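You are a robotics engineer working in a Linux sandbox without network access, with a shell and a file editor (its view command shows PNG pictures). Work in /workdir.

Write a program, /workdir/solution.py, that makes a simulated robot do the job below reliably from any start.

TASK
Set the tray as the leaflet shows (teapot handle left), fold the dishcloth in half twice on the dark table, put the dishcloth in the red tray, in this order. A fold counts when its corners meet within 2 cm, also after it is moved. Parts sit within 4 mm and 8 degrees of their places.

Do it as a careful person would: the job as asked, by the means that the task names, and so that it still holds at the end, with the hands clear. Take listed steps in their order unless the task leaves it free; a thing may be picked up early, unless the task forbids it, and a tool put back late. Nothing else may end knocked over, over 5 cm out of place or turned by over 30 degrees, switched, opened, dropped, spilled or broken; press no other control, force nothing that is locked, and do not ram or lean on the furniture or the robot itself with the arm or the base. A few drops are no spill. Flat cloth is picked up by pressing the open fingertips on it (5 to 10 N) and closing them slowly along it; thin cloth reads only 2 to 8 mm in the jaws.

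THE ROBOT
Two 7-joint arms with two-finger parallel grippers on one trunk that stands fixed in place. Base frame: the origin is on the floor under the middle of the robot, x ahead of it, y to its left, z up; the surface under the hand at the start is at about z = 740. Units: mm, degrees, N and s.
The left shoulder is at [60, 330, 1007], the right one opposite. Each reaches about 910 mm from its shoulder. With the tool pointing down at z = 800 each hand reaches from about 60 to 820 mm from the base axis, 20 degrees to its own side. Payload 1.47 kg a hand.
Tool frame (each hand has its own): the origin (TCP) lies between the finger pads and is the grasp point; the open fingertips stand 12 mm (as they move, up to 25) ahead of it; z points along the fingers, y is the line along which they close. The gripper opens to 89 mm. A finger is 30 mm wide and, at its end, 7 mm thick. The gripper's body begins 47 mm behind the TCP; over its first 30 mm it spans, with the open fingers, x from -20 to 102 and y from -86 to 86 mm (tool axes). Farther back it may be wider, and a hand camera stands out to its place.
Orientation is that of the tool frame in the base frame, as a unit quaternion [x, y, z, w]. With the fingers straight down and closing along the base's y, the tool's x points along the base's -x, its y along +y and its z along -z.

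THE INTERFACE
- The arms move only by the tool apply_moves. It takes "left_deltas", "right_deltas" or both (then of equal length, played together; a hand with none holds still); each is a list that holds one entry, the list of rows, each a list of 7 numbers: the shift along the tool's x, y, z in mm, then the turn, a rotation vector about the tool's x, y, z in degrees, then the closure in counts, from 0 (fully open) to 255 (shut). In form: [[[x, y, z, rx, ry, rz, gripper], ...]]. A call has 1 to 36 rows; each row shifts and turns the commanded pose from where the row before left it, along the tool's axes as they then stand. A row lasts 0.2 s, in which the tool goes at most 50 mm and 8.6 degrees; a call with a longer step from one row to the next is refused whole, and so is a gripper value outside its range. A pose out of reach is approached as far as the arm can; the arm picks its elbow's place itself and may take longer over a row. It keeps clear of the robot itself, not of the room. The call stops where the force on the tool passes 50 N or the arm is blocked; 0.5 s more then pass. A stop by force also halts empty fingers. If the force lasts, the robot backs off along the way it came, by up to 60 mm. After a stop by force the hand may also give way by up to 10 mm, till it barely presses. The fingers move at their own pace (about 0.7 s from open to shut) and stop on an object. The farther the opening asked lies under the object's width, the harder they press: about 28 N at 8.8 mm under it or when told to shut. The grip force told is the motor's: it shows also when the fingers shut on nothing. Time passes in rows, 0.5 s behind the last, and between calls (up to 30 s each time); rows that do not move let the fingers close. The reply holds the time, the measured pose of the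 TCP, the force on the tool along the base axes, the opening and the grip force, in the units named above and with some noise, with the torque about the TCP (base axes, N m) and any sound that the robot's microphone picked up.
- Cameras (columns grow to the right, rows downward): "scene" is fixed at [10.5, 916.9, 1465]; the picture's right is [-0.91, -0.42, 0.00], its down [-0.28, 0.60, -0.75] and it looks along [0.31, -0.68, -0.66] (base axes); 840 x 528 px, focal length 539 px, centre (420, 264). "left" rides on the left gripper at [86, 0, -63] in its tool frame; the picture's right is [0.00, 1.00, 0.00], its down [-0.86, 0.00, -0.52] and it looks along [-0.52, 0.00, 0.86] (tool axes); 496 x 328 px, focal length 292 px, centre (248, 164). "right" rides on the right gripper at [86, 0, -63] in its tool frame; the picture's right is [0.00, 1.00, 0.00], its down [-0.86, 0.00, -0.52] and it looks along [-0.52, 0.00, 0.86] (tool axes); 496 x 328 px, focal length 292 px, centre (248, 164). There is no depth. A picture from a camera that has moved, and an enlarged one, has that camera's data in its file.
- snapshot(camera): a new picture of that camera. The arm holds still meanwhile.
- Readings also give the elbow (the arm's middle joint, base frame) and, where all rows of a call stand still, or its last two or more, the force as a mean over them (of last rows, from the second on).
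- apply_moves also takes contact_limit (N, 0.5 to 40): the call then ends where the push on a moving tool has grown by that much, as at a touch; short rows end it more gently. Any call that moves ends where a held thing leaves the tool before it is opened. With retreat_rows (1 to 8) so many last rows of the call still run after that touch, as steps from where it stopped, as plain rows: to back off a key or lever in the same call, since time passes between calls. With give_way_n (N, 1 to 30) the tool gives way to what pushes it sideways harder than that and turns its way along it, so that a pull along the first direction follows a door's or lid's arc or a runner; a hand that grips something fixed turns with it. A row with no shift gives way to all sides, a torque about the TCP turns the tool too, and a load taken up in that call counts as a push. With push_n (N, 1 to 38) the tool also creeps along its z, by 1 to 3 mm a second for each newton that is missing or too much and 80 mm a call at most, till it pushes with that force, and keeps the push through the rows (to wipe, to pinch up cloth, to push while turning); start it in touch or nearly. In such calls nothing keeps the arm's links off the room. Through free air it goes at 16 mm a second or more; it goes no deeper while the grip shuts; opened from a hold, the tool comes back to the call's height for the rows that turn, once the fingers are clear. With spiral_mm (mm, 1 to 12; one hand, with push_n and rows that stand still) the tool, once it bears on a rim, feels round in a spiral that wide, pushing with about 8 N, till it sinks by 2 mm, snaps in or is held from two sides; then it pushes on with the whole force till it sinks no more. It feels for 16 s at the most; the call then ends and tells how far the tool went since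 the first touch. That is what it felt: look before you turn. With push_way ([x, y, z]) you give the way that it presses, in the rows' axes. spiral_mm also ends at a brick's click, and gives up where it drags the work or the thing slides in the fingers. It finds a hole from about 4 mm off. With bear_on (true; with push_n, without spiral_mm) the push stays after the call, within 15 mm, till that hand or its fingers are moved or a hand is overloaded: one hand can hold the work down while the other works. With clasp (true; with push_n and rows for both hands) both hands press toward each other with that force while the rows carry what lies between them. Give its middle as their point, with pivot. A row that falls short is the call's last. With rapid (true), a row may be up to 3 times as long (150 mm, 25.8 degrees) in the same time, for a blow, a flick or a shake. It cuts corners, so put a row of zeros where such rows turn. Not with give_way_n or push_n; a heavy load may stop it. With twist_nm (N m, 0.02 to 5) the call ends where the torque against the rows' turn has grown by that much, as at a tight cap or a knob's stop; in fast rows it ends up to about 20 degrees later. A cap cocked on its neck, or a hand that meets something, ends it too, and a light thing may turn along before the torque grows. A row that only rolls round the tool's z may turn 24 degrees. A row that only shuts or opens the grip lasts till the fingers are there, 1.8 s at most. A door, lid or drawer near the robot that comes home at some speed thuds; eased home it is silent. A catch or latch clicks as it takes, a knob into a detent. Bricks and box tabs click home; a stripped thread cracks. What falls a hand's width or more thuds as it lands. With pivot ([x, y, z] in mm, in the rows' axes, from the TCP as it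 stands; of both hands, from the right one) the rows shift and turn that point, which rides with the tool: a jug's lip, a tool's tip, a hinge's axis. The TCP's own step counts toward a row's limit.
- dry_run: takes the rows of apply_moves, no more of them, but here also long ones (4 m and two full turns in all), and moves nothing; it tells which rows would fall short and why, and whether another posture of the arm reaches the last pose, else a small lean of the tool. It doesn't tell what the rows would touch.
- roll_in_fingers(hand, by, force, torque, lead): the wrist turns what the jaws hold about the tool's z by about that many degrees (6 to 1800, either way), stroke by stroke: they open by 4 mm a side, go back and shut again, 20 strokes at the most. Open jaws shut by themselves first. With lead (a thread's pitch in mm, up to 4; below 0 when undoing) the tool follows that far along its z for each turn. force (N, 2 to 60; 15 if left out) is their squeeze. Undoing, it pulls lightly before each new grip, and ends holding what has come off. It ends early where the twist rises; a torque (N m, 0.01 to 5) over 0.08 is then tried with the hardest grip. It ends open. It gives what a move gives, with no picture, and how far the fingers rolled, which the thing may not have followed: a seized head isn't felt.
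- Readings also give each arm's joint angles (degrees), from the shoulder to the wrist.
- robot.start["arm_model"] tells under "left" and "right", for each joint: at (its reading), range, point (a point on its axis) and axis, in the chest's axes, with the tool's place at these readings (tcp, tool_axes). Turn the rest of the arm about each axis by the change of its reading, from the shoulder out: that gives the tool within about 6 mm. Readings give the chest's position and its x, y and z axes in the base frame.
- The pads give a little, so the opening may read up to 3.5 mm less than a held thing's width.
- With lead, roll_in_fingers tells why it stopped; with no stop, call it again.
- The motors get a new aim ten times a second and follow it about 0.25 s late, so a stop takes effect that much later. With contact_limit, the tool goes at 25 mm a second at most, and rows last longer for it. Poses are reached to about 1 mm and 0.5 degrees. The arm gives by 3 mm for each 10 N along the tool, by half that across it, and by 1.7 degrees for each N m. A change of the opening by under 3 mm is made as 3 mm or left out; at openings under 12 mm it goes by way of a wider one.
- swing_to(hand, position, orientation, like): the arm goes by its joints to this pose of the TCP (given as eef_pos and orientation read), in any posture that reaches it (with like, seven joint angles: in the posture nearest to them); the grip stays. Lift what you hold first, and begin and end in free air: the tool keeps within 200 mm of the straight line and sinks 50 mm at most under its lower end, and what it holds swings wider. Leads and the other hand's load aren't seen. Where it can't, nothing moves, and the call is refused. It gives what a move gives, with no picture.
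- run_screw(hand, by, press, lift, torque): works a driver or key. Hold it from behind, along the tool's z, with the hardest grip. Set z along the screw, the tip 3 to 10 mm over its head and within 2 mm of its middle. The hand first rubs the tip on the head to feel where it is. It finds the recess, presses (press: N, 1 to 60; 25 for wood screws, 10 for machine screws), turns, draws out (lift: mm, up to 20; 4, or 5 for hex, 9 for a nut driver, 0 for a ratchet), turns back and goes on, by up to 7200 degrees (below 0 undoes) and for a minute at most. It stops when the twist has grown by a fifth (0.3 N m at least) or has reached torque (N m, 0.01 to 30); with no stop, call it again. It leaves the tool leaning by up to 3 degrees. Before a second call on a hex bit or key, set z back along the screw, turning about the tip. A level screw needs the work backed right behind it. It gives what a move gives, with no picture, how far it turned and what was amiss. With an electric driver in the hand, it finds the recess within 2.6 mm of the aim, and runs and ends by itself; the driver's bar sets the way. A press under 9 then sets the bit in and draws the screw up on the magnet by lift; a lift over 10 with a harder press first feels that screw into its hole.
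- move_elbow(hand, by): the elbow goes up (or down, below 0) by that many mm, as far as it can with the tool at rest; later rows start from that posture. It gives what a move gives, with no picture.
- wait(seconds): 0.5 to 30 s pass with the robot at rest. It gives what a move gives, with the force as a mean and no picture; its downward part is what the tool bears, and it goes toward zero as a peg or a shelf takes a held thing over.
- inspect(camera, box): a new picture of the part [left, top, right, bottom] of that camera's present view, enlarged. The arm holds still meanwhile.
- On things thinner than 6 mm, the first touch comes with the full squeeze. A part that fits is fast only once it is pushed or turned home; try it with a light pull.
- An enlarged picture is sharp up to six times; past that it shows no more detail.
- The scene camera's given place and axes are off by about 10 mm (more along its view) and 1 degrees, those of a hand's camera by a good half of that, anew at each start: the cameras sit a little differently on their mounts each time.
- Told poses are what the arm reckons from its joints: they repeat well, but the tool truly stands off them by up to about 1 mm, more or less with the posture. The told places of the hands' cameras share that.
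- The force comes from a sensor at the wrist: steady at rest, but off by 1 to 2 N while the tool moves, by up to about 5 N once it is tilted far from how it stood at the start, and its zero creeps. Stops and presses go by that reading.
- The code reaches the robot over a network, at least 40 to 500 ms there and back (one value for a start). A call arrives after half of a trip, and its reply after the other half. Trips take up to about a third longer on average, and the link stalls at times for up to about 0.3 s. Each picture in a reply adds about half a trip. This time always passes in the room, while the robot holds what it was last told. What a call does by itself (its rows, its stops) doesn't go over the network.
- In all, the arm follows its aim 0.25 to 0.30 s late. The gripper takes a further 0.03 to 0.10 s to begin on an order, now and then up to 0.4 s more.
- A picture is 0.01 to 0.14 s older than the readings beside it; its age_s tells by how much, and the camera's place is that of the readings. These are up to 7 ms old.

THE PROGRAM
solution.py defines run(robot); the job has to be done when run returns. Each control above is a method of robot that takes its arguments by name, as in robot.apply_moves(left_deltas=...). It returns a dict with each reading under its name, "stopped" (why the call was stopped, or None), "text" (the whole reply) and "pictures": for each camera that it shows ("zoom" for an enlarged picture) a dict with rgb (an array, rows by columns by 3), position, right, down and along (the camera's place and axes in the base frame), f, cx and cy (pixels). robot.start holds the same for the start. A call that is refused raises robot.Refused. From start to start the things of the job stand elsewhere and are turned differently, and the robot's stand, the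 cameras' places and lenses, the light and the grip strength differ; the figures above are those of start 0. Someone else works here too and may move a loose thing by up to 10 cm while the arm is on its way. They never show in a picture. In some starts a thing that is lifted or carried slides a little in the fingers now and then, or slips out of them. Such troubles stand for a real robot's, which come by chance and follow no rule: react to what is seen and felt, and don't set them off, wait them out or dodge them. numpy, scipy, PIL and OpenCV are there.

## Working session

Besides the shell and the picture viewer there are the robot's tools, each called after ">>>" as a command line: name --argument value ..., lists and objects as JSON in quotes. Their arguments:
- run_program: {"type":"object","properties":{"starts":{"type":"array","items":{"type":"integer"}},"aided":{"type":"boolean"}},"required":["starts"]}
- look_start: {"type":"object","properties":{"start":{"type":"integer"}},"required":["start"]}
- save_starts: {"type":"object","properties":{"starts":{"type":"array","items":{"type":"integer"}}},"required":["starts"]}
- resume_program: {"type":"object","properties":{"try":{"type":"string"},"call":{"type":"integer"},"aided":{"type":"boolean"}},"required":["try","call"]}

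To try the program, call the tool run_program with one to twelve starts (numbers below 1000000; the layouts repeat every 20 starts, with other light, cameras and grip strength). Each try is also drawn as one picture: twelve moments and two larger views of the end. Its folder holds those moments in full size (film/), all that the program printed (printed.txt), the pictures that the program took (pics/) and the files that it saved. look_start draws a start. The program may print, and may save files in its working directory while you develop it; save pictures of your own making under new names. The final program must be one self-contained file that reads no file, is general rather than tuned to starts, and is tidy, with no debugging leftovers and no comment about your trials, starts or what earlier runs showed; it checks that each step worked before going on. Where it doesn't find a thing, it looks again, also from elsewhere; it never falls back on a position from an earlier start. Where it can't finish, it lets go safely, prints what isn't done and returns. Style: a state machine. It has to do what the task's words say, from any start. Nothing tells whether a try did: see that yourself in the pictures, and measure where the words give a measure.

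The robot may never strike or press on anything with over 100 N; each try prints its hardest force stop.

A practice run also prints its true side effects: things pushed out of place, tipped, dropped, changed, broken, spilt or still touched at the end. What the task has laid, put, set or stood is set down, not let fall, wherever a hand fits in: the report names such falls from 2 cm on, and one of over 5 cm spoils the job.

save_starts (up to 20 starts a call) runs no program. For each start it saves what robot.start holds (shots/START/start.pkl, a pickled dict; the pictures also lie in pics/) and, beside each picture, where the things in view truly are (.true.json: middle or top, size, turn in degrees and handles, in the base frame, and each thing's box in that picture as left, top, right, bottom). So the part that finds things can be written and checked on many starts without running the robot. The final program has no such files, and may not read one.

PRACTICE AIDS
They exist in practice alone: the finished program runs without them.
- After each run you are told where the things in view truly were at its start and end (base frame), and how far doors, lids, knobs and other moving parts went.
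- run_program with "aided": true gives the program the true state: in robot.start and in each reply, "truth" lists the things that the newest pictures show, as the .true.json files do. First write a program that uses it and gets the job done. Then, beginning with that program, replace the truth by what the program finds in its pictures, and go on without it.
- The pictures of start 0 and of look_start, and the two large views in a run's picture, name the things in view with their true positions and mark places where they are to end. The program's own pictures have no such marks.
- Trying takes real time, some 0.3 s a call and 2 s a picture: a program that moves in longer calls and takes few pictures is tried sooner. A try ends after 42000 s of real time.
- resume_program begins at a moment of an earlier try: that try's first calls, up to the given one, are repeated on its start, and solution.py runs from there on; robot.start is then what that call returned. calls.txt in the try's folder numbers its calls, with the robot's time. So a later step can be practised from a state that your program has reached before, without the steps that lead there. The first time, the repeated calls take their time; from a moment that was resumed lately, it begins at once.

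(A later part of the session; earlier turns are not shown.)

```bash
cd /workdir && cat src/e_tea.py
```

```text
# ---------------------------------------------------------------- setting the tray

class Place(NamedTuple):
    """A place in the leaflet. Heights count from the tray's floor."""
    kind: Kind
    ring: int
    seat: float         # height of the part's foot when it sits there
    brim: float         # height of what it has to pass into or over
    play: float = 2.0   # how far above its seat the hand may feel a touch when it has gone in
    push: float = 0.0   # N with which it is pushed home


LEAFLET = (Place(TEAPOT, 0, 0, 5, play=2.5), Place(STRAINER, 0, 30, 64, play=12), Place(TEAPOT_LID, 0, 59, 66, play=4),
           Place(CADDY, 1, 0, 5), Place(CADDY_LID, 1, 56, 70, play=11, push=15),
           *(Place(CUP, k, 0, 5) for k in (5, 4, 3, 2)))
HANDLE_LEFT = 90.0
SQUEEZE = 11.0      # how far under a part's width the jaws are driven


class Table:
    """What is known to stand on the table."""

    def __init__(self):
        self.tray, self.red_tray, self.leaflet, self.parts = None, None, None, []

    @property
    def loose(self):
        return [part for part in self.parts if not part.placed]

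    def hulls(self, *but):
        things = [self.tray, self.red_tray, self.leaflet] + [part for part in self.parts if part not in but]
        return np.vstack([np.zeros(4)] + [thing.hull() for thing in things if thing])

    def on_ring(self, index):
        """The parts that are set on this ring, from the bottom up."""
        return sorted((part for part in self.parts if part.placed and apart(part.foot, self.tray.ring(index)) < 15),
                      key=lambda part: part.foot[2])

    @property
    def free_rings(self):
        return [k for k in range(len(RINGS)) if not self.on_ring(k)]

    def sight_loose(self, view, kinds, near, half):
        """The parts of these kinds that the view shows standing loose on the table or on the tray."""
        def on_tray(sighting):
            kind, foot = sighting.part.kind, sighting.part.foot
            if clearance(foot[None], self.tray.hull()) > 0:
                return sighting
            rim = view.onto(view.project(foot + Z * kind.rim.height), TRAY_FLOOR + 2 + kind.rim.height)
            return sight_part(view, kind, rim - Z * kind.rim.height)

        taken = np.vstack([self.leaflet.hull()] + [part.hull() for part in self.parts if part.placed])
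        sightings = [on_tray(s) for kind in kinds for s in find_parts(view, kind, at(near, TABLE), half)]
        return [s for s in sightings if s and clearance(s.part.foot[None], taken) > 12]

    def locate_leaflet(self, arm):
        for shift in ((100, -20), (120, 130), (120, -170), (220, 0)):
            view = look_at(arm, self.tray.centre + at(shift, 0), 540, 180, self.hulls())
            leaflet = view and find_leaflet(view, self.tray)
            if leaflet:
                self.leaflet = leaflet
                return
        raise Trouble('the leaflet was not found')

    def move_tray(self, tray):
        for part in self.parts:
            if part.placed:
                part.foot = tray.centre + turned(part.foot - self.tray.centre, tray.turn - self.tray.turn)
                part.turn += tray.turn - self.tray.turn
        self.tray = tray

    def take_stock(self, sightings, wanted):
        """Takes for the loose parts those on which two views agree. Returns the kinds that are still missing."""
        def votes(one):
            return sum(s.score - 0.45 for s in sightings
                       if s.part.kind is one.part.kind and apart(s.part.foot, one.part.foot) < 5)

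        missing, found = list(wanted), []
        for sighting in sorted(sightings, key=lambda s: (-votes(s), -s.score)):
            part = sighting.part
            if votes(sighting) > 0.6 and part.kind in missing and all(apart(part.foot, p.foot) > 40 for p in found):
                missing.remove(part.kind)
                found.append(part)
        self.parts = [part for part in self.parts if part.placed] + found
        return missing

    def update(self, view):
        """Follows the loose parts in a close view. Returns those that it shows."""
        shown = []
        for part in self.loose:
            sighting = sight_part(view, part.kind, part.foot, 5)
            if not sighting and fit_rim(view, part.kind.rim, part.foot).seen > 0.8:
                others = [p for p in self.loose if p is not part]
                sighting = next((s for s in self.sight_loose(view, [part.kind], part.foot, 120)
                                 if s.score > 0.6 and all(apart(s.part.foot, p.foot) > 45 for p in others)), None)
            if sighting:
                part.foot = sighting.part.foot
                part.turn = sighting.part.turn if sighting.score > 0.55 else part.turn
                shown.append(part)
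        return shown


class TraySetting:
    """The states in which the left hand sets the tray. Each returns the next."""

    SURVEY = (((-140, -90), 400, 180), ((-140, 150), 400, 180), ((-20, 270), 420, 180), ((120, 170), 450, 180),
              ((-110, -40), 380, 270), ((-100, 220), 380, 90), ((80, 260), 400, 90), ((-200, 60), 330, 270),
              ((60, -100), 450, 180), ((-60, 380), 420, 180))
    PROBES = [0 * X] + [r * way(a) for r, angles in ((2.4, (0, 180, 90, 270)), (4.8, range(0, 360, 45)), (7.2, (0, 180)))
                        for a in angles]

    def __init__(self, rig, table, then):
        self.arm, self.table, self.then = rig.left, table, then
        self.todo = list(LEAFLET)
        self.part = self.goal = self.grasp = self.held = None

    @property
    def place(self):
        return self.todo[0]

    def look_at(self, target, distance, yaw):
        return look_at(self.arm, target, distance, yaw, self.table.hulls())

    def find_tray(self):
        table = self.table
        for spot in ((520, 230), (520, 60), (520, 400), (650, 230)):
            view = self.look_at(at(spot, TABLE), 540, 180)
            tray = view and find_tray(view, at(spot, TABLE))
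            if not tray:
                continue
            if len(table.free_rings) > 2:
                tray = fit_tray(view, tray, table.free_rings, (0, 180))
            if not table.tray or apart(tray.centre, table.tray.centre) > 6:
                table.move_tray(Tray(at(tray.centre, TABLE), tray.turn))
            return self.find_leaflet
        raise Trouble('the bamboo tray was not found')

    def find_leaflet(self):
        self.table.locate_leaflet(self.arm)
        return self.measure_tray if self.table.free_rings else self.survey

    def measure_tray(self):
        """Measures the rings from three sides, which also shows how the camera sits on the hand."""
        table, free, sightings = self.table, self.table.free_rings, []
        for shift, distance, yaw in (((0, 20), 300, 270), ((0, 0), 250, 180), ((0, -20), 300, 90)):
            view = self.look_at(table.tray.centre + at(shift, 0), distance, yaw)
            rings = view and see_rings(view, fit_tray(view, table.tray, free), free)
            if rings:
                sightings.append((view, np.array(list(rings)), view.project(list(rings.values())), RING_TOP))
        if not self.arm.calibrated and len(sightings) == 3:
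            calibrate(self.arm, sightings)
        if not self.arm.calibrated:
            raise Trouble("the tray's rings were not seen well")
        rings = [ring for view, ids, pixels, z in sightings for ring in zip(ids, view.onto(pixels, z))]
        if len(rings) > 1:
            table.move_tray(tray_through(rings, table.tray))
        for part in table.on_ring(0)[-1:] + table.on_ring(1)[-1:]:
            fits = [fit_rim(view, part.kind.rim, part.foot, 5) for view, *_ in sightings]
            part.foot = np.mean([fit.foot for fit in fits if fit.good] or [part.foot], axis=0)
        return self.survey

    def survey(self):
        """Looks round the tray till all parts that are not yet on it are found."""
        table, wanted, sightings = self.table, [place.kind for place in self.todo], []
        missing = wanted
        for shift, distance, yaw in self.SURVEY:
            view = self.look_at(table.tray.centre + at(shift, 0), distance, yaw)
            if view:
                sightings += table.sight_loose(view, set(wanted), table.tray.centre + at(shift, 0), 380)
                missing = table.take_stock(sightings, wanted)
            if not missing:
                return self.choose
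        raise Trouble(f'the {missing[0].name} was not found')

    def choose(self):
        """Takes up the leaflet's next step."""
        if not self.todo:
            return self.review
        if abs(self.arm.reading('joint angles')[2]) > 35:
            self.arm.move(self.arm.pose.raised_to(max(self.arm.pose.p[2], TABLE + 230)))
            self.arm.go_to_rest()
        ring = self.table.tray.ring(self.place.ring)
        self.part = min((p for p in self.table.loose if p.kind is self.place.kind), key=lambda p: apart(p.foot, ring))
        return self.approach

    def seat(self):
        """The part as it is to sit."""
        below = self.table.on_ring(self.place.ring)
        centre = self.table.tray.ring(self.place.ring)
        if below:
            centre = 0.25 * centre + 0.75 * below[-1].foot
        return Part(self.place.kind, at(centre, TRAY_FLOOR + self.place.seat), HANDLE_LEFT + self.table.tray.turn)

    def approach(self):
        """Goes over the part and sees whether it and its neighbours still stand where they stood."""
        table, part, kind = self.table, self.part, self.part.kind
        before = np.array([p.foot for p in table.loose])
        self.grasp = plan_grasp(self.arm, part, self.seat(), table.hulls(part, *table.on_ring(self.place.ring)))
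        hover = grasp_pose(part, self.grasp.take, self.grasp.pitch).shifted(Z * (kind.top - kind.grip + 70))
        travel(self.arm, hover, table.hulls(), width=opening_for(kind))
        if part not in table.update(self.arm.look()):
            raise Trouble(f'the {kind.name} is not where it was')
        return self.approach if abs(before - [p.foot for p in table.loose]).max() > 8 else self.grip

    def grip(self):
        arm, part, kind = self.arm, self.part, self.part.kind
        pose = grasp_pose(part, self.grasp.take, self.grasp.pitch)
        above = pose.shifted(Z * (kind.top - kind.grip + 15))
        arm.move(above, hold=1)
        arm.settle(above)
        fit = fit_rim(arm.look(), kind.rim, part.foot)
        if fit.support < 0.4 or apart(fit.foot, part.foot) > 4:
            raise Trouble(f'the {kind.name} is not where it was')
        arm.move(pose, pace=5, contact_limit=6)
        if arm.pose.p[2] > pose.p[2] + 4:
            raise Trouble(f'the fingers met something above the {kind.name}')
        arm.move(Step(width=kind.width - SQUEEZE, rows=2), hold=2)
        if abs(arm.width - kind.width + 1) > 3.5:
            raise Trouble(f'the fingers did not shut squarely on the {kind.name}')
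        self.held = Held(arm, part)
        return self.carry

    def carry(self):
        arm, table, held = self.arm, self.table, self.held
        goal = self.seat()
        over = replace(goal, foot=at(goal.foot, TRAY_FLOOR + self.place.brim + 20))
        convey(arm, held.now(), held.pose_for(over, self.grasp.put), table.hulls(self.part))
        held.follow(arm.look())
        return self.set_down

    def set_down(self):
        """Lowers the part till it touches; where it lands on the brim, it is lifted and tried a little aside."""
        arm, held, place, goal = self.arm, self.held, self.place, self.seat()
        for shift in self.PROBES:
            pose = held.pose_for(goal, self.grasp.put).shifted(turned(shift, self.grasp.put))
            above = pose.shifted(Z * (place.brim - place.seat + 5))
            arm.move(arm.pose.raised_to(max(arm.pose.p[2], above.p[2])), above, hold=1)
            arm.settle(above)
            arm.move(pose.shifted(-Z * 16), pace=2.5, contact_limit=5)
            held.check()
            if arm.pose.p[2] < pose.p[2] + place.play:
                break
        else:
            raise Trouble(f'the {place.kind.name} did not go into its place')
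        if place.push:
            arm.move(Step(rows=10), push_n=place.push)
        self.part.foot, self.part.turn = goal.foot, goal.turn
        arm.move(Step(width=place.kind.width + 8), hold=2)
        self.held = None
        arm.move(arm.pose.shifted(Z * (place.kind.top - place.kind.grip + 65)), pace=20, hold=1)
        return self.check

    def check(self):
        """Sees whether the part sits in its place; if not, it is taken again."""
        part, goal, view = self.part, self.seat(), self.arm.look()
        fit = fit_rim(view, part.kind.rim, part.foot, 6)
        if fit.support < 0.4:
            raise Trouble(f'the {part.kind.name} is not where it was set')
        part.foot = fit.foot
        if part.kind is TEAPOT:
            part.turn = handle_heading(view, part.foot)[0]
        if apart(part.foot, goal.foot) > (4 if self.place.seat else 3.2) or abs(wrap(part.turn - goal.turn)) > 5.5:
            raise Trouble(f'the {part.kind.name} does not sit in its place', self.approach)
        self.confirm_tray(view)
        part.placed = True
        self.todo.pop(0)
        self.table.update(view)
        return self.choose

    def confirm_tray(self, view):
        """Makes sure that the tray has stayed: by a ring in this view, else by its outline from above."""
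        tray = self.table.tray
        if not see_rings(view, tray, set(self.table.free_rings) - {self.place.ring}):
            view = self.look_at(tray.centre, 450, 180)
            outline = view and find_tray(view, tray.centre)
            if outline and apart(outline.centre, tray.centre) > 8:
                raise Trouble('the bamboo tray is not where it was')

    def review(self):
        """Looks at the set tray from both ends. A part that sits too high seems to stand in two places."""
        table = self.table
        views = [self.look_at(table.tray.centre + Y * aside, 380, 180) for aside in (-110, 110)]
        for place in {place.ring: place for place in LEAFLET}.values():
            part, ring = table.on_ring(place.ring)[-1], table.tray.ring(place.ring)
            fits = [fit_rim(view, part.kind.rim, part.foot, 6) for view in views if view]
            feet = [fit.foot for fit in fits if fit.support > 0.4]
            part.foot = np.mean(feet or [part.foot], axis=0)
            if not feet or apart(part.foot, ring) > 4.5 or apart(feet[0], feet[-1]) > 5.5:
                part.placed, self.todo = False, [place]
                raise Trouble(f'the {part.kind.name} no longer sits in its place', self.choose if feet else None)
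        self.arm.go_to_rest()
        return self.then

    def left_undone(self):
        return [f'the {place.kind.name} is not set' for place in self.todo]

    def let_go(self):
        """Sets a part that is still held back where it was taken, and lifts the open hand clear."""
        arm, held, self.held = self.arm, self.held, None
        if held and held.holds:
            with suppress(Trouble):
                convey(arm, held.now(), held.pose.shifted(Z * 20), self.table.hulls(held.part))
            arm.move(arm.pose.shifted(Z * (TABLE - held.now().foot[2] - 10)), pace=5, contact_limit=5)
        if self.part:
            arm.move(Step(width=min(max(arm.width, self.part.kind.width) + 8, OPEN)), hold=2)
        arm.move(arm.pose.raised_to(max(arm.pose.p[2], TABLE + 170)), Step(width=OPEN), pace=20)

    def recover(self):
        self.let_go()
        return self.find_tray


class Held:
    """A part in the hand: its foot and its axis in the tool's frame."""

    SLIDES = ((0, 0), (0, 6), (0, -6), (0, 12), (0, -12), (7, 0), (-7, 0), (7, 8), (-7, 8), (0, 18))

    def __init__(self, arm, part):
        self.arm, self.part, self.pose = arm, part, arm.pose
        self.foot = (part.foot - arm.pose.p) @ arm.pose.axes * [1, 0, 1]
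        self.axis = Z @ arm.pose.axes
        self.first = self.measure(arm.look())

    def measure(self, view, slides=((0, 0),)):
        """Foot and axis as the view shows them, sought at each of these slides in turn; or None."""
        pose = view.pose
        for x, z in slides:
            fit = fit_rim(view, self.part.kind.rim, pose.to_base(self.foot + [x, 0, z]), 5, loose=True)
            if fit.seen > 0.4 and fit.support > (0.95 if x or z else 0.8):
                return (fit.foot - pose.p) @ pose.axes, fit.axis @ pose.axes
        return None

    @property
    def holds(self):
        return self.arm.width > self.part.kind.width - SQUEEZE + 2.5

    def check(self):
        if not self.holds:
            raise Trouble(f'the {self.part.kind.name} slipped out of the fingers')

    def follow(self, view):
        """Takes account of a slide in the fingers. A small one along the line of sight can't be told from none."""
        self.check()
        last = self.measure(view, self.SLIDES)
        if self.first and last:
            slide, tilt = np.subtract(last, self.first)
            sight = self.foot + self.axis * self.part.kind.rim.height - CAMERA_PLACE
            slide -= sight * np.clip(slide[0], -5.5, 5.5) / sight[0]
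            if np.linalg.norm(slide) > 3:
                self.foot = self.foot + slide * [1, 0, 1]
            if np.linalg.norm(tilt) > 0.12:
                self.axis = self.axis + tilt

    def now(self):
        pose = self.arm.pose
        return replace(self.part, foot=pose.to_base(self.foot), turn=self.part.turn + pose.yaw - self.pose.yaw)

    def pose_for(self, goal, yaw):
        """The pose of the hand with which the part stands upright as the goal."""
        if self.part.kind is TEAPOT:
            yaw = self.pose.yaw + goal.turn - self.part.turn
        pose = Pose(goal.foot, yaw, float(np.degrees(np.arctan2(self.axis[0], -self.axis[2]))))
        return pose.shifted(-pose.axes @ self.foot)
```

```bash
cd /workdir && cat src/a_core.py src/g_run.py
```

```text
"""Sets the tea tray, folds the dishcloth twice and lays it in the red tray.

Lengths are in mm and angles in degrees, in the robot's base frame.
"""
from collections import Counter
from contextlib import suppress
from dataclasses import dataclass, replace
from typing import NamedTuple

import cv2
import numpy as np
from scipy.ndimage import gaussian_filter1d, maximum_filter1d
from scipy.optimize import least_squares
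from scipy.sparse.csgraph import connected_components
from scipy.spatial.distance import cdist
from scipy.spatial.transform import Rotation

TABLE = 740.0
X, Y, Z = np.eye(3)


class Trouble(Exception):
    """A step did not go as it should. The remedy, if there is one at hand, is the state to go on with."""

    def __init__(self, what, remedy=None):
        super().__init__(what)
        self.remedy = remedy


# ---------------------------------------------------------------- geometry

def way(angle):
    """The level unit vector at this angle from the base's x axis."""
    a = np.radians(angle)
    return np.stack([np.cos(a), np.sin(a), 0 * a], -1)


def heading(v):
    return float(np.degrees(np.arctan2(v[1], v[0])))


def wrap(angle):
    return (angle + 180) % 360 - 180


def at(p, z):
    return np.array([p[0], p[1], z], float)


def apart(p, q):
    """The level distance between two points."""
    return float(np.hypot(p[0] - q[0], p[1] - q[1]))


def turned(points, angle):
    return Rotation.from_euler('z', angle, degrees=True).apply(points)


@dataclass(frozen=True)
class Pose:
    """A pose of the tool. With all angles zero it points down, its camera toward the robot."""
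    p: np.ndarray
    yaw: float
    pitch: float = 0.0
    roll: float = 0.0

    DOWN = np.diag([-1.0, 1.0, -1.0])

    @classmethod
    def read(cls, position, quaternion):
        turn = Rotation.from_matrix(Rotation.from_quat(quaternion).as_matrix() @ cls.DOWN)
        return cls(np.array(position, float), *turn.as_euler('ZYX', degrees=True))

    @property
    def axes(self):
        return Rotation.from_euler('ZYX', [self.yaw, self.pitch, self.roll], degrees=True).as_matrix() @ self.DOWN

    def shifted(self, by):
        return replace(self, p=self.p + by)

    def raised_to(self, z):
        return replace(self, p=at(self.p, z))

    def rolled(self, by):
        return replace(self, roll=self.roll + by)

    def to_base(self, points):
        return np.asarray(points) @ self.axes.T + self.p


# ---------------------------------------------------------------- the hand

CAMERA_PLACE = np.array([86.0, 0.0, -63.0])
CAMERA_AIM = np.array([-0.385, 0.0, 0.923])     # toward the middle of what the fingers leave in sight
OPEN = 89.0


def fingertip(width):
    """How far the fingertips stand ahead of the TCP at this opening."""
    return float(np.interp(width, [0, 8, 19, 37, 54, 72, 89], [24.8, 25.5, 25.7, 24.8, 22.7, 18.7, 12.7]))


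def tips_at(point, width, yaw, pitch=0.0, roll=0.0):
    """The pose that brings the middle of the fingertips to this point."""
    pose = Pose(np.asarray(point, float), yaw, pitch, roll)
    return pose.shifted(-pose.axes[:, 2] * fingertip(width))


def camera_at(target, distance, yaw, pitch, roll=0.0):
    """The pose from which the hand camera looks at the target."""
    pose = Pose(np.asarray(target, float), yaw, pitch, roll)
    return pose.shifted(-pose.axes @ (CAMERA_PLACE + CAMERA_AIM * distance))


def finger_points(width):
    """Points on the outside of the finger on the tool's +y side."""
    return np.array([(x, width / 2 + y, fingertip(width) - back)
                     for back, thick in ((0, 8), (18, 17), (38, 30), (55, 40))
                     for x in (-15, 0, 15) for y in (0, thick)], float)


def hand_points(width):
    """Points on the outside of fingers, gripper body, camera and wrist, in the tool frame."""
    finger = finger_points(width)
    body = [(x, y, z) for z in (-47, -90) for x in np.linspace(-30, 102, 5) for y in np.linspace(-86, 86, 7)
            if abs(y) < 60 or x < 40]
    wrist = [65 * way(a) + z * Z for a in range(0, 360, 45) for z in (-130, -190, -250)]
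    return np.vstack([finger, finger * [1, -1, 1], body, wrist])


class Step(NamedTuple):
    """One leg of a move: the pose and the opening to reach (None keeps them), in so many rows at least."""
    pose: Pose = None
    width: float = None
    rows: int = 1


class Arm:
    """One arm: its readings, its reach and the correction of its camera's mount."""

    def __init__(self, rig, name, shoulder, rest, rest_joints):
        self.rig, self.name = rig, name
        self.shoulder, self.rest, self.rest_joints = np.array(shoulder, float), rest, rest_joints
        self.asked = OPEN
        self.mount, self.calibrated = np.zeros(6), False

    def reading(self, key):
        return self.rig.reply[f'{self.name}_{key}']

    @property
    def pose(self):
        return Pose.read(self.reading('eef_pos'), self.reading('orientation'))

    @property
    def width(self):
        return self.reading('gripper_width')

    def polar(self, pose):
        """Bearing and distance of the wrist from the shoulder, and the hand's turn against the bearing."""
        wrist = pose.p - 247 * pose.axes[:, 2] - self.shoulder
        return heading(wrist), float(np.hypot(*wrist[:2])), (pose.yaw - heading(wrist)) % 360

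    def reaches(self, pose):
        _, radius, turn = self.polar(pose)
        rise = pose.p[2] - 247 * pose.axes[2, 2] - self.shoulder[2]
        return radius > 170 and 232 < np.hypot(radius, rise) < 685 and 30 <= turn <= 330

    def between(self, start, end, share):
        """The pose part way along a straight move; the wrist never turns through its stop."""
        (a, _, turn_a), (b, _, turn_b) = self.polar(start), self.polar(end)
        return Pose(start.p + (end.p - start.p) * share, start.yaw + (b + turn_b - a - turn_a) * share,
                    start.pitch + (end.pitch - start.pitch) * share, start.roll + (end.roll - start.roll) * share)

    def route(self, start, end, legs=6):
        """Poses from start to end that keep the wrist away from the shoulder's axis."""
        poses = [self.between(start, end, k / legs) for k in range(1, legs)]
        least = min(245, self.polar(start)[1], self.polar(end)[1])
        return [q.shifted(way(self.polar(q)[0]) * max(0, least - self.polar(q)[1])) for q in poses] + [end]

    def move(self, *steps, **options):
        return self.rig.move({self: steps}, **options)

    def must(self, *steps, **options):
        self.rig.must({self: steps}, **options)

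    def settle(self, pose):
        """Takes out what is left of the error at the end of a move."""
        for _ in range(2):
            if np.linalg.norm(self.pose.p - pose.p) > 0.5:
                self.move(pose, hold=1)

    def vantage(self, target, distance, yaw):
        """The pose in reach from which the camera looks most squarely down on the target."""
        leans = sorted(((p, r) for p in range(-24, 25, 8) for r in range(-32, 33, 8)), key=lambda v: np.hypot(*v))
        for turn in (0, 30, -30, 60, -60):
            for pitch, roll in leans:
                pose = camera_at(target, distance, yaw + turn, 23 + pitch, roll)
                if self.reaches(pose):
                    return pose
        return None

    def go_to_rest(self):
        """Swings the empty hand, from free air, into the rest posture."""
        robot = self.rig.robot
        try:
            self.rig.reply = robot.swing_to(hand=self.name, position=self.rest.p.tolist(), like=self.rest_joints,
                                            orientation=Rotation.from_matrix(self.rest.axes).as_quat().tolist())
        except robot.Refused:
            self.move(*self.route(self.pose, self.rest))

    def look(self):
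        reply = self.rig.robot.snapshot(camera=self.name)
        return View(reply['pictures'][self.name], self)


class Rig:
    """Both arms, and the moves that they make."""

    def __init__(self, robot):
        self.robot, self.reply = robot, robot.start
        self.left = Arm(self, 'left', (60, 330, 1007), Pose(np.array([420.0, 420, 1020]), 180),
                        [-14, -21, 0, 129, 0, 72, -14])
        self.right = Arm(self, 'right', (60, -330, 1007), Pose(np.array([400.0, -520, 1020]), 150),
                         [-29, -17, 0, 126, 0, 71, 1])

    def rest(self):
        for arm in (self.right, self.left):
            arm.go_to_rest()

    def move(self, paths, pace=45.0, hold=0, **options):
        """Runs the arms' steps side by side, pace mm a row. Returns why the move stopped, if it did."""
        paths = {arm: [s if isinstance(s, Step) else Step(s) for s in steps] for arm, steps in paths.items()}
        poses = {arm: arm.pose for arm in paths}
        rows = {arm: [] for arm in paths}
        for steps in zip(*paths.values()):
            count = max(self._rows_needed(arm, poses[arm], step, pace) for arm, step in zip(paths, steps))
            for arm, step in zip(paths, steps):
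                rows[arm] += self._rows(arm, poses[arm], step, count)
                poses[arm] = step.pose or poses[arm]
                arm.asked = arm.asked if step.width is None else step.width
        for arm in paths:
            rows[arm] += self._rows(arm, poses[arm], Step(), hold)
        for first in range(0, len(rows[arm]), 36):
            self.reply = self.robot.apply_moves(
                **{f'{arm.name}_deltas': [rows[arm][first:first + 36]] for arm in paths}, **options)
            if self.reply['stopped']:
                return self.reply['stopped']
        if 'push_n' not in options and any(np.linalg.norm(arm.pose.p - poses[arm].p) > 12 for arm in paths):
            return 'the move fell short'
        return None

    def must(self, paths, **options):
        """A move that has to run to its end."""
        stop = self.move(paths, **options)
        if stop:
            raise Trouble(f'a move did not get through ({stop})')

    @staticmethod
    def _rows_needed(arm, start, step, pace):
        end = arm.between(start, step.pose or start, 1)
        turn = np.hypot(end.yaw - start.yaw, abs(end.pitch - start.pitch) + abs(end.roll - start.roll))
        return int(max(step.rows, np.ceil(np.linalg.norm(end.p - start.p) / pace), np.ceil(turn / 8)))

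    @staticmethod
    def _rows(arm, start, step, count):
        rows, last = [], start
        for k in range(1, count + 1):
            pose = arm.between(start, step.pose or start, k / count)
            width = arm.asked if step.width is None else arm.asked + (step.width - arm.asked) * k / count
            turn = Rotation.from_matrix(last.axes.T @ pose.axes).as_rotvec(degrees=True)
            closure = float(np.clip((OPEN - width) * 255 / OPEN, 0, 255))
            rows.append([*((pose.p - last.p) @ last.axes).tolist(), *turn.tolist(), closure])
            last = pose
        return rows


# ---------------------------------------------------------------- pictures

class View:
    """A picture of a hand camera, with the means to measure in it."""

    def __init__(self, picture, arm):
        self.arm, self.pose, self.width = arm, arm.pose, arm.width
        self.rgb = np.asarray(picture['rgb'], np.float32)
        self.told_place = np.array(picture['position'], float)
        self.told_axes = np.array([picture['right'], picture['down'], picture['along']], float)
        self.f, self.centre = picture['f'], np.array([picture['cx'] - 0.5, picture['cy'] - 0.5])
        self.clear = np.ones(self.rgb.shape[:2], np.uint8)
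        for side in (1, -1):
            finger = self.project(self.pose.to_base(finger_points(self.width) * [1, side, 1]))
            cv2.fillConvexPoly(self.clear, cv2.convexHull(finger.astype(np.int32)), 0)
        self.clear = cv2.erode(self.clear, np.ones((9, 9), np.uint8))

    def camera(self, mount=None):
        mount = self.arm.mount if mount is None else mount
        return (self.told_place + mount[:3] @ self.told_axes,
                Rotation.from_rotvec(mount[3:], degrees=True).as_matrix().T @ self.told_axes)

    def project(self, points):
        place, axes = self.camera()
        q = (np.asarray(points) - place) @ axes.T
        return q[..., :2] / np.maximum(q[..., 2:], 1) * self.f + self.centre

    def onto(self, pixels, z, mount=None):
        """Where the rays of these pixels meet the level z."""
        place, axes = self.camera(mount)
        rays = (np.asarray(pixels) - self.centre) / self.f @ axes[:2] + axes[2]
        return place + rays * ((z - place[2]) / rays[..., 2])[..., None]

    def colours(self, points):
        """The colours seen at a grid of points, and which of the points are in sight."""
        pixels = self.project(points).astype(np.float32)
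        return (cv2.remap(self.rgb, pixels, None, cv2.INTER_LINEAR, borderMode=cv2.BORDER_REPLICATE),
                cv2.remap(self.clear, pixels, None, cv2.INTER_NEAREST) > 0)


class Plan:
    """A view redrawn from above, true to scale at the level of its centre. Rows run along x, columns along y."""

    def __init__(self, view, centre, half, scale=1.0):
        self.origin, self.scale = np.asarray(centre, float) - [half, half, 0], scale
        count = int(2 * half / scale) + 1
        self.rgb, self.seen = view.colours(self.place(np.indices((count, count)).transpose(1, 2, 0)))

    def place(self, cells):
        return self.origin + np.asarray(cells) @ np.eye(2, 3) * self.scale

    def cell(self, points):
        return np.rint((np.asarray(points) - self.origin)[..., :2] / self.scale).astype(int)

    def blur(self, image, size):
        return cv2.GaussianBlur(np.asarray(image, np.float32), (0, 0), size / self.scale)

    def disc(self, radius):
        size = 2 * int(radius / self.scale) + 1
        return cv2.getStructuringElement(cv2.MORPH_ELLIPSE, (size, size))

    def peaks(self, image, least, spacing):
        """The cells where the image has a peak higher than least."""
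        return np.argwhere((image >= cv2.dilate(image, self.disc(spacing))) & (image > least))


def calibrate(arm, sightings):
    """Fits the camera's mount so that all views agree.

    A sighting is a view with the ids, pixels and height of some marks.
    """
    ids = np.concatenate([s[1] for s in sightings])
    count = np.maximum(np.bincount(ids), 1)

    def misfit(mount):
        spots = np.vstack([view.onto(pixels, z, mount) for view, _, pixels, z in sightings])
        return np.concatenate([spots[:, k] - (np.bincount(ids, spots[:, k]) / count)[ids] for k in (0, 1)]
                              + [mount[:3] * 0.03, mount[3:] * 0.35])

    fit = least_squares(misfit, arm.mount, loss='soft_l1', f_scale=0.4)
    if np.median(abs(fit.fun)) < 0.4 and abs(fit.x[:3]).max() < 40 and abs(fit.x[3:]).max() < 4:
        arm.mount, arm.calibrated = fit.x, True


# ---------------------------------------------------------------- the job

PATIENCE = 6    # how many troubles in a row are met before the job is given up


def run(robot):
    """Runs the states one after the other. After a trouble the hands let go, look again and go on from there."""
    rig, table = Rig(robot), Table()
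    cloth = ClothFolding(rig, table, then=None)
    tea = TraySetting(rig, table, then=cloth.check_leaflet)
    state, troubles = tea.find_tray, Counter()
    rig.rest()
    while state:
        job = state.__self__
        try:
            state = state()
        except (Trouble, robot.Refused, ValueError, IndexError) as trouble:
            print(f'{state.__name__}: {trouble}')
            stage = job, len(job.left_undone())
            troubles[stage] += 1
            if troubles[stage] > PATIENCE:
                with suppress(Trouble, robot.Refused):
                    job.let_go()
                break
            state = getattr(trouble, 'remedy', None) or job.recover
    rig.rest()
    undone = tea.left_undone() + cloth.left_undone()
    print('Not done: ' + '; '.join(undone) + '.' if undone else 'Done.')
```

```bash
cd /workdir && cat src/b_things.py src/c_sight.py
```

```text
# ---------------------------------------------------------------- the tea things

RED, GREEN, BLUE = np.eye(3)


class Rim(NamedTuple):
    """A level circle that the cameras measure."""
    height: float       # above the foot
    edges: tuple        # radius of each edge, and +1 or -1 as it gets lighter or darker outward
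    tone: np.ndarray    # the colour in which the edges show
    face: float         # a radius at which the thing's own colour shows


@dataclass(frozen=True, eq=False)
class Kind:
    """The shape of a round part. Heights count from its foot."""
    name: str
    colour: str
    width: float        # across the place where it is gripped
    grip: float         # height of the fingertips in that grip
    rim: Rim
    hull: tuple         # upright cylinders (x, y, radius, top) that enclose it

    @property
    def top(self):
        return max(c[3] for c in self.hull)


TEAPOT = Kind('teapot', 'red', 68.6, 56.5, Rim(64, ((27.4, 1),), RED, 31), (
    (0, 0, 46, 44), (0, 0, 40, 52), (0, 0, 34.3, 64),
    (55, 0, 10, 51), (70, 0, 11, 57), (85, 0, 13, 64), (0, -50, 9, 50), (0, -63, 8, 61)))
STRAINER = Kind('strainer', 'white', 59, 30, Rim(36, ((23.9, 1), (29.5, -1)), BLUE, 27), ((0, 0, 29.5, 36),))
TEAPOT_LID = Kind('teapot lid', 'red', 18, 17, Rim(9.5, ((29.5, -1),), RED, 22), ((0, 0, 29.5, 12), (0, 0, 9, 32)))
CADDY = Kind('caddy', 'green', 50.5, 48, Rim(70, ((20.0, 1),), BLUE, 10), ((0, 0, 25.5, 70),))
CADDY_LID = Kind('caddy lid', 'green', 52, 5, Rim(20, ((25.5, -1),), GREEN - RED / 2, 15), ((0, 0, 26, 20),))
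CUP = Kind('cup', 'white', 48.5, 32, Rim(50, ((21.3, 1), (24.5, -1)), BLUE, 23), ((0, 0, 24.5, 50),))
TEA_SET = {TEAPOT: 1, STRAINER: 1, TEAPOT_LID: 1, CADDY: 1, CADDY_LID: 1, CUP: 4}

HEADROOM = 15.0     # how high over the table and the things on it a part is carried
TRAY_HALF = np.array([87.0, 135.0])
TRAY_FLOOR, RING_TOP = TABLE + 8, TABLE + 12.4
RINGS = np.array([(34, 20, 34.2), (40, -88.2, 28.7),                    # x, y and radius on the tray
                  (-52.3, 96, 23.7), (-52.3, 32, 23.7), (-52.3, -32, 23.7), (-52.3, -96, 23.7)])


@dataclass(eq=False)
class Part:
    """A part where it stands; turn is the heading of the teapot's handle."""
    kind: Kind
    foot: np.ndarray
    turn: float = 0.0
    placed: bool = False

    def hull(self):
        hull = np.array(self.kind.hull, float)
        centres = turned(hull[:, :3] * [1, 1, 0], self.turn) + self.foot
        return np.c_[centres[:, :2], hull[:, 2], hull[:, 3] + self.foot[2]]

    def underside(self):
        """Points that bound the part from below while it is carried."""
        return np.array([at(c, self.foot[2]) + c[2] * way(a) for c in self.hull() for a in range(0, 360, 30)])


@dataclass
class Tray:
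    centre: np.ndarray
    turn: float = 0.0

    def ring(self, index):
        return self.centre + turned(at(RINGS[index], RING_TOP - TABLE), self.turn)

    def hull(self):
        spots = [(x, y, 0) for x in np.linspace(-79, 79, 10) for y in np.linspace(-127, 127, 15)]
        return np.array([(x, y, 10, TABLE + 16) for x, y, _ in turned(spots, self.turn) + self.centre])


class Leaflet(NamedTuple):
    """The leaflet on its stand, which leans back from its foot."""
    foot: np.ndarray
    turn: float

    def hull(self):
        grid = np.array([(x, y, 0) for x in np.linspace(6, 196, 11) for y in np.linspace(-212, 212, 21)])
        tops = TABLE + np.minimum(grid[:, 0] + 16, 196) * 1.4
        return np.c_[(turned(grid, self.turn) + self.foot)[:, :2], np.full(len(grid), 14), tops]

    def foot_near(self, point):
        along = way(self.turn + 90)
        return self.foot + along * np.clip((point - self.foot) @ along, -190, 190)


def clearance(points, hulls):
    """The least gap between the points and the upright cylinders."""
    beside = np.linalg.norm(points[:, None, :2] - hulls[:, :2], axis=2) - hulls[:, 2]
    return float(np.maximum(beside, points[:, None, 2] - hulls[:, 3]).min())


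def opening_for(kind):
    return min(kind.width + 16, 84)


def hand_gap(pose, width, hulls):
    """The room round a hand at this pose; the fingers may come nearer to things than the rest."""
    points = pose.to_base(hand_points(width))
    fingers = 2 * len(finger_points(width))
    return min(clearance(points[:fingers], hulls), clearance(points[fingers:], hulls) / 2,
               (points[fingers:, 2].min() - TABLE) / 2)


def grasp_pose(part, yaw, pitch):
    return tips_at(part.foot + Z * part.kind.grip, part.kind.width, yaw, pitch)


class Grasp(NamedTuple):
    """The hand's yaws for taking a part and for setting it down, and its pitch."""
    take: float
    put: float
    pitch: float


def plan_grasp(arm, part, goal, hulls):
    """The grasp with the most room round the hand, where the part stands and where it is to stand."""
    def merit(thing, yaw, pitch, width):
        pose = grasp_pose(thing, yaw, pitch)
        if not (arm.reaches(pose) and arm.reaches(pose.shifted(Z * 90))):
            return -1e3
        return min(hand_gap(pose, width, hulls), 14) - abs(arm.polar(pose)[2] - 180) / 100

    if part.kind is TEAPOT:
        offsets = [side + skew for side in (90, 270) for skew in range(-30, 31, 15)]
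        takes, puts = np.add(offsets, part.turn), np.add(offsets, goal.turn)
    else:
        takes = puts = np.arange(0, 360, 10.0)
    best = None
    for pitch in (0, 10, -10, 20, -20, 30):
        take = np.array([merit(part, yaw, pitch, opening_for(part.kind)) for yaw in takes])
        put = np.array([merit(goal, yaw, pitch, part.kind.width + 8) for yaw in puts])
        score = np.minimum.outer(take, put) + np.add.outer(take, put) / 4 - abs(pitch) / 3
        if part.kind is TEAPOT:
            score = np.where(np.eye(len(takes)), score, -1e4)
        i, j = np.unravel_index(score.argmax(), score.shape)
        if best is None or score[i, j] > best[0]:
            best = score[i, j], min(take[i], put[j]), takes[i], puts[j], pitch
        if best[0] > 18 - (abs(pitch) + 10) / 3:
            break
    if best[1] < -3:
        raise Trouble(f'there is no room or reach to move the {part.kind.name}')
    return Grasp(*best[2:])


def travel(arm, goal, hulls, width):
    """Takes the empty hand up, across and down to the goal."""
    start, points = arm.pose, hand_points(max(arm.width, width))
    for height in np.arange(min(start.p[2], goal.p[2]), TABLE + 340, 15).tolist() + [TABLE + 340]:
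        ends = [q.raised_to(max(height, q.p[2])) for q in (start, goal)]
        if all(clearance(q.to_base(points), hulls) > 18 for q in arm.route(*ends, 18)[:-1]):
            break
    arm.must(ends[0], *[Step(q, width) for q in arm.route(*ends)], goal, pace=40, hold=1)


def convey(arm, load, goal, hulls):
    """Carries a part to the goal, round things rather than over them, so that it never hangs higher than it must."""
    start = arm.pose
    points = np.vstack([hand_points(arm.width), (load.underside() - start.p) @ start.axes])
    lowest = start.p[2] - load.foot[2] + TABLE + HEADROOM
    direct = [q.raised_to(lowest) for q in [start] + arm.route(start, goal, int(apart(start.p, goal.p) / 16) + 4)]
    aside = way(heading(goal.p - start.p) + 90)

    def lift(pose):
        spots = pose.to_base(points)
        over = cdist(spots[:, :2], hulls[:, :2]) < hulls[:, 2] + 10
        return ((hulls[:, 3] + HEADROOM - spots[:, 2:]) * over).max()

    def detour(where, by):
        bends = np.interp(np.linspace(0, 1, len(direct)), [0, where - 0.1, where + 0.1, 1], [0, by, by, 0])
        poses = [q.shifted(aside * bend) for q, bend in zip(direct, bends)]
        if by and not all(arm.reaches(q) and arm.polar(q)[1] > 220 for q in poses[1:-1]):
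            return np.inf, poses
        lifts = maximum_filter1d([lift(q) for q in poses], 3)
        legs = np.linalg.norm(np.diff([q.p for q in poses], axis=0), axis=1)
        return legs @ (15 + np.minimum(lifts[1:], 50)) ** 2, [q.shifted(Z * up) for q, up in zip(poses, lifts)]

    ways = [detour(0.5, 0)] + [detour(where, by) for where in (0.3, 0.5, 0.7) for by in (-120, -75, -35, 35, 75, 120)]
    arm.must(*min(ways, key=lambda w: w[0])[1], goal, pace=20, hold=1)


def look_at(arm, target, distance, yaw, hulls):
    """A picture of the target from above, or None where the arm has no such pose."""
    pose = arm.vantage(target, distance, yaw)
    if pose is None or clearance(pose.to_base(hand_points(OPEN)), hulls) < 20:
        return None
    travel(arm, pose, hulls, OPEN)
    return arm.look()


# ---------------------------------------------------------------- finding outlines

def shade(rgb, tone):
    return np.log(rgb + 12) @ tone


class Slopes:
    """The ways in which a tone rises across a plan, whatever the contrast."""

    def __init__(self, plan, tone, faint=0.02):
        self.plan = plan
        slopes = np.array(np.gradient(plan.blur(shade(plan.rgb, tone), 0.8 * plan.scale), plan.scale), np.float32)
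        self.ways = slopes / np.sqrt((slopes ** 2).sum(0) + faint ** 2) * plan.seen

    def match(self, points, rises):
        """For each cell, how well the tone rises along these ways at these offsets from it: 1 at best."""
        cells = np.rint(points[:, :2] / self.plan.scale).astype(int)
        half = abs(cells).max()
        total = 0
        for ways, rise in zip(self.ways, rises.T):
            kernel = np.zeros((2 * half + 1,) * 2, np.float32)
            np.add.at(kernel, tuple((cells + half).T), rise / len(points))
            total = total + cv2.filter2D(ways, -1, kernel, borderType=cv2.BORDER_CONSTANT)
        return total

    def best(self, points, rises, turns, reach=None):
        """The score, place and turn with which an outline fits best, within reach of the plan's middle."""
        fits, margin = [], 0 if reach is None else int(len(self.plan.seen) / 2 - reach / self.plan.scale)
        for turn in turns:
            score = self.match(turned(points, turn), turned(rises, turn))
            score = score[margin:len(score) - margin, margin:len(score) - margin]
            cell = np.add(np.unravel_index(score.argmax(), score.shape), margin)
            fits.append((score.max(), self.plan.place(cell), turn))
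        return max(fits, key=lambda fit: fit[0])


def rectangle(half):
    """Points round a rectangle, and the ways into it."""
    sides = [(sign * half[k] * axis + np.arange(3 - half[1 - k], half[1 - k], 3)[:, None] * other, -sign * axis)
             for k, (axis, other) in enumerate(((X, Y), (Y, X))) for sign in (1, -1)]
    return np.vstack([p for p, _ in sides]), np.vstack([np.tile(n, (len(p), 1)) for p, n in sides])


def circles(rim, count=72):
    """For points round a rim's edges: the radius, the way outward, and the sign of the edge."""
    radius, sign = np.repeat(np.array(rim.edges), count, axis=0).T
    return radius, np.tile(way(np.arange(count) * 360 / count), (len(rim.edges), 1)), sign


def trace(view, points, rises, tone, reach):
    """Seeks an edge near each point, along the way in which the tone rises. Returns its pixels and steepness."""
    pixel = float(np.linalg.norm(points.mean(0) - view.told_place)) / view.f
    steps = np.arange(-reach - 2 * pixel, reach + 2 * pixel, pixel / 5)
    rgb, seen = view.colours(points[:, None] + rises[:, None] * steps[:, None])
    slope = gaussian_filter1d((rgb / (rgb.mean(1, keepdims=True) + 12)) @ tone, 3, axis=1, order=1) * 5
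    peaks = (slope >= np.roll(slope, 1, 1)) & (slope >= np.roll(slope, -1, 1)) & (abs(steps) <= reach)
    best = (slope * peaks * (1 - 0.5 * (steps / reach) ** 2)).argmax(1)
    steepness = np.where(seen.all(1), (slope * peaks)[np.arange(len(points)), best], np.nan)
    return view.project(points + rises * steps[best, None]), steepness


class Fit(NamedTuple):
    """A measured rim: the foot below it, its axis, and the shares of it that were in sight and that fitted."""
    foot: np.ndarray
    axis: np.ndarray
    seen: float
    support: float

    @property
    def good(self):
        return self.seen > 0.55 and self.support > 0.48


def fit_rim(view, rim, foot, reach=4.0, loose=False):
    """Measures a rim near the given foot. A loose thing may also have sunk or tilted."""
    radius, outward, sign = circles(rim)
    place, _ = view.camera()
    start = foot + Z * rim.height
    pixel = float(np.linalg.norm(start - place)) / view.f
    stiffness = np.array([0, 0, 0.05, 0.1, 0.1] if loose else [0, 0, 1e3, 1e3, 1e3])

    def frame(state):
        return start + state[:3], Rotation.from_rotvec([*state[3:], 0], degrees=True)

    def offsets(state, pixels, radii):
        centre, tilt = frame(state)
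        rays, axis = view.onto(pixels, TABLE) - place, tilt.apply(Z)
        return np.linalg.norm(place + rays * ((centre - place) @ axis / (rays @ axis))[:, None] - centre, axis=1) - radii

    state = np.zeros(5)
    for band in (reach, reach / 2, 2 * pixel, 2 * pixel):
        centre, tilt = frame(state)
        pixels, steep = trace(view, centre + tilt.apply(outward * radius[:, None]), tilt.apply(outward * sign[:, None]),
                              rim.tone, max(band, 2 * pixel))
        good = np.nan_to_num(steep) > 0.025
        if good.sum() < 15:
            return Fit(foot, Z, np.isfinite(steep).mean(), 0.0)
        state = least_squares(lambda v: np.r_[offsets(v, pixels[good], radius[good]), v * stiffness], state,
                              loss='cauchy', f_scale=max(band / 4, pixel / 2), x_scale='jac').x
    centre, tilt = frame(state)
    fitted = (abs(offsets(state, pixels[good], radius[good])) < max(1.2 * pixel, 0.7)).sum()
    return Fit(centre - tilt.apply(Z) * rim.height, tilt.apply(Z), np.isfinite(steep).mean(), fitted / np.isfinite(steep).sum())


# ---------------------------------------------------------------- seeing the tea things

def colour_of(view, centre, radius):
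    rgb, _ = view.colours((centre + radius * way(np.arange(0, 360, 10)))[None])
    red, green, blue = np.median(rgb[0], axis=0) + 4
    if green > 1.1 * red and green > 1.05 * blue:
        return 'green'
    return 'red' if red > 1.25 * green else 'white' if blue > 0.72 * red else 'brown'


def handle_heading(view, foot):
    """The turn at which the teapot's handle and spout stand out red from their sides, and how clearly (up to 1)."""
    angles = np.arange(360.0)
    score = 0
    for offset, weight, stations in ((0, 1.0, [(r, 37 + 0.3 * (r - 42), 9.5) for r in range(54, 89, 4)]),
                                     (-90, 0.5, [(r, 57 - 1.1 * (68 - r), 7.5) for r in range(54, 66, 3)])):
        for radius, height, half in stations:
            aside = np.array([-half - 3, -half + 3, half - 3, half + 3])
            rgb, seen = view.colours(foot + Z * height + (radius * way(angles + offset))[:, None]
                                     + aside[:, None] * way(angles + offset + 90)[:, None])
            red = np.where(seen, shade(rgb, RED - GREEN), np.nan)
            steps = np.tanh(np.array([red[:, 1] - red[:, 0], red[:, 2] - red[:, 3]]) / 0.2)
            score = score + weight * np.nansum(steps, axis=0)
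    score = gaussian_filter1d(score, 2.5, mode='wrap')
    return float(wrap(angles[score.argmax()])), float(min(score.max() / 9, 1))


class Sighting(NamedTuple):
    part: Part
    score: float


def sight_part(view, kind, foot, reach=2.5):
    """The part of this kind that stands within reach of the foot, or None."""
    fit = fit_rim(view, kind.rim, foot, reach)
    if not fit.good or colour_of(view, fit.foot + Z * kind.rim.height, kind.rim.face) != kind.colour:
        return None
    turn, clear = handle_heading(view, fit.foot) if kind is TEAPOT else (0.0, 1.0)
    return Sighting(Part(kind, fit.foot, turn), fit.support * (fit.seen * clear) ** 0.5) if clear > 0.4 else None


def find_parts(view, kind, near, half):
    """The parts of this kind that stand within half of near, whose height is that of their feet. The best is first."""
    plan = Plan(view, near + Z * kind.rim.height, half + 35, 1.5)
    radius, outward, sign = circles(kind.rim)
    score = Slopes(plan, kind.rim.tone).match(outward * (radius - 0.7 * sign)[:, None], outward * sign[:, None])
    cells = sorted(plan.peaks(score, 0.35, 15), key=lambda c: -score[tuple(c)])
    centres = [c for c in map(plan.place, cells) if colour_of(view, c, kind.rim.face) == kind.colour]
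    sightings = [sight_part(view, kind, at(centre, near[2])) for centre in centres[:12]]
    return distinct([s for s in sightings if s and apart(s.part.foot, near) < half])


def distinct(sightings):
    """The sightings, the best first, without those that overlap a better one."""
    kept = []
    for sighting in sorted(sightings, key=lambda s: -s.score):
        if all(apart(sighting.part.foot, other.part.foot) > 40 for other in kept):
            kept.append(sighting)
    return kept


def ring_rim(index):
    radius = RINGS[index, 2]
    return Rim(0, ((radius - 1.7, 1), (radius + 1.7, -1)), (RED + GREEN) / 2, radius)


def see_rings(view, tray, free):
    """The centres of those free rings that show clearly in their places, by their index."""
    fits = {k: fit_rim(view, ring_rim(k), tray.ring(k), 2.5) for k in free}
    return {k: fit.foot for k, fit in fits.items() if fit.seen > 0.8 and fit.support > 0.75}


def tray_through(rings, tray):
    """The tray that has its rings nearest to these centres."""
    def misfit(v):
        return np.concatenate([(Tray(at(v, TABLE), v[2]).ring(k) - centre)[:2] for k, centre in rings]
                              + [[0.2 * (v[2] - tray.turn)]])

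    x, y, turn = least_squares(misfit, [*tray.centre[:2], tray.turn], loss='soft_l1', f_scale=0.5).x
    return Tray(at([x, y], TABLE), turn)


def fit_tray(view, tray, free, ends=(0,)):
    """The tray near this one whose free rings fit the view best. It seems raised or sunk if the camera sits amiss."""
    edges = {k: circles(ring_rim(k)) for k in free}
    points = np.vstack([at(RINGS[k], 0) + out * radius[:, None] for k, (radius, out, _) in edges.items()])
    rises = np.vstack([out * sign[:, None] for _, out, sign in edges.values()])
    turns = [wrap(tray.turn + end + k) for end in ends for k in range(-3, 4)]
    lifts = [0] if view.arm.calibrated else np.arange(-24, 25, 4)
    plans = [Plan(view, at(tray.centre, RING_TOP + lift), 170) for lift in lifts]
    _, centre, turn = max((Slopes(plan, ring_rim(0).tone).best(points, rises, turns, 30) for plan in plans),
                          key=lambda fit: fit[0])
    return Tray(centre - Z * (RING_TOP - TABLE), turn)


def find_tray(view, near):
    """The bamboo tray as its outline shows it, which doesn't tell its ends apart; or None."""
    slopes = Slopes(Plan(view, at(near, TABLE + 16), 420, 3.0), GREEN - BLUE)
    score, centre, turn = slopes.best(*rectangle(TRAY_HALF), range(-90, 90, 3))
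    return Tray(at(centre, TABLE), turn) if score > 0.4 else None


def find_leaflet(view, tray):
    """The leaflet, found by its foot beyond the tray; or None."""
    foot = np.arange(-208, 209, 3)[:, None] * Y
    slopes = Slopes(Plan(view, at(tray.centre + 200 * X, TABLE + 2), 400, 3.0), BLUE, faint=0.04)
    slopes.ways[:, :slopes.plan.cell(tray.centre + 50 * X)[0]] = 0
    score, centre, turn = slopes.best(foot, np.tile(X, (len(foot), 1)), np.arange(-30, 31, 1.5))
    return Leaflet(at(centre, TABLE), turn) if score > 0.85 else None
```

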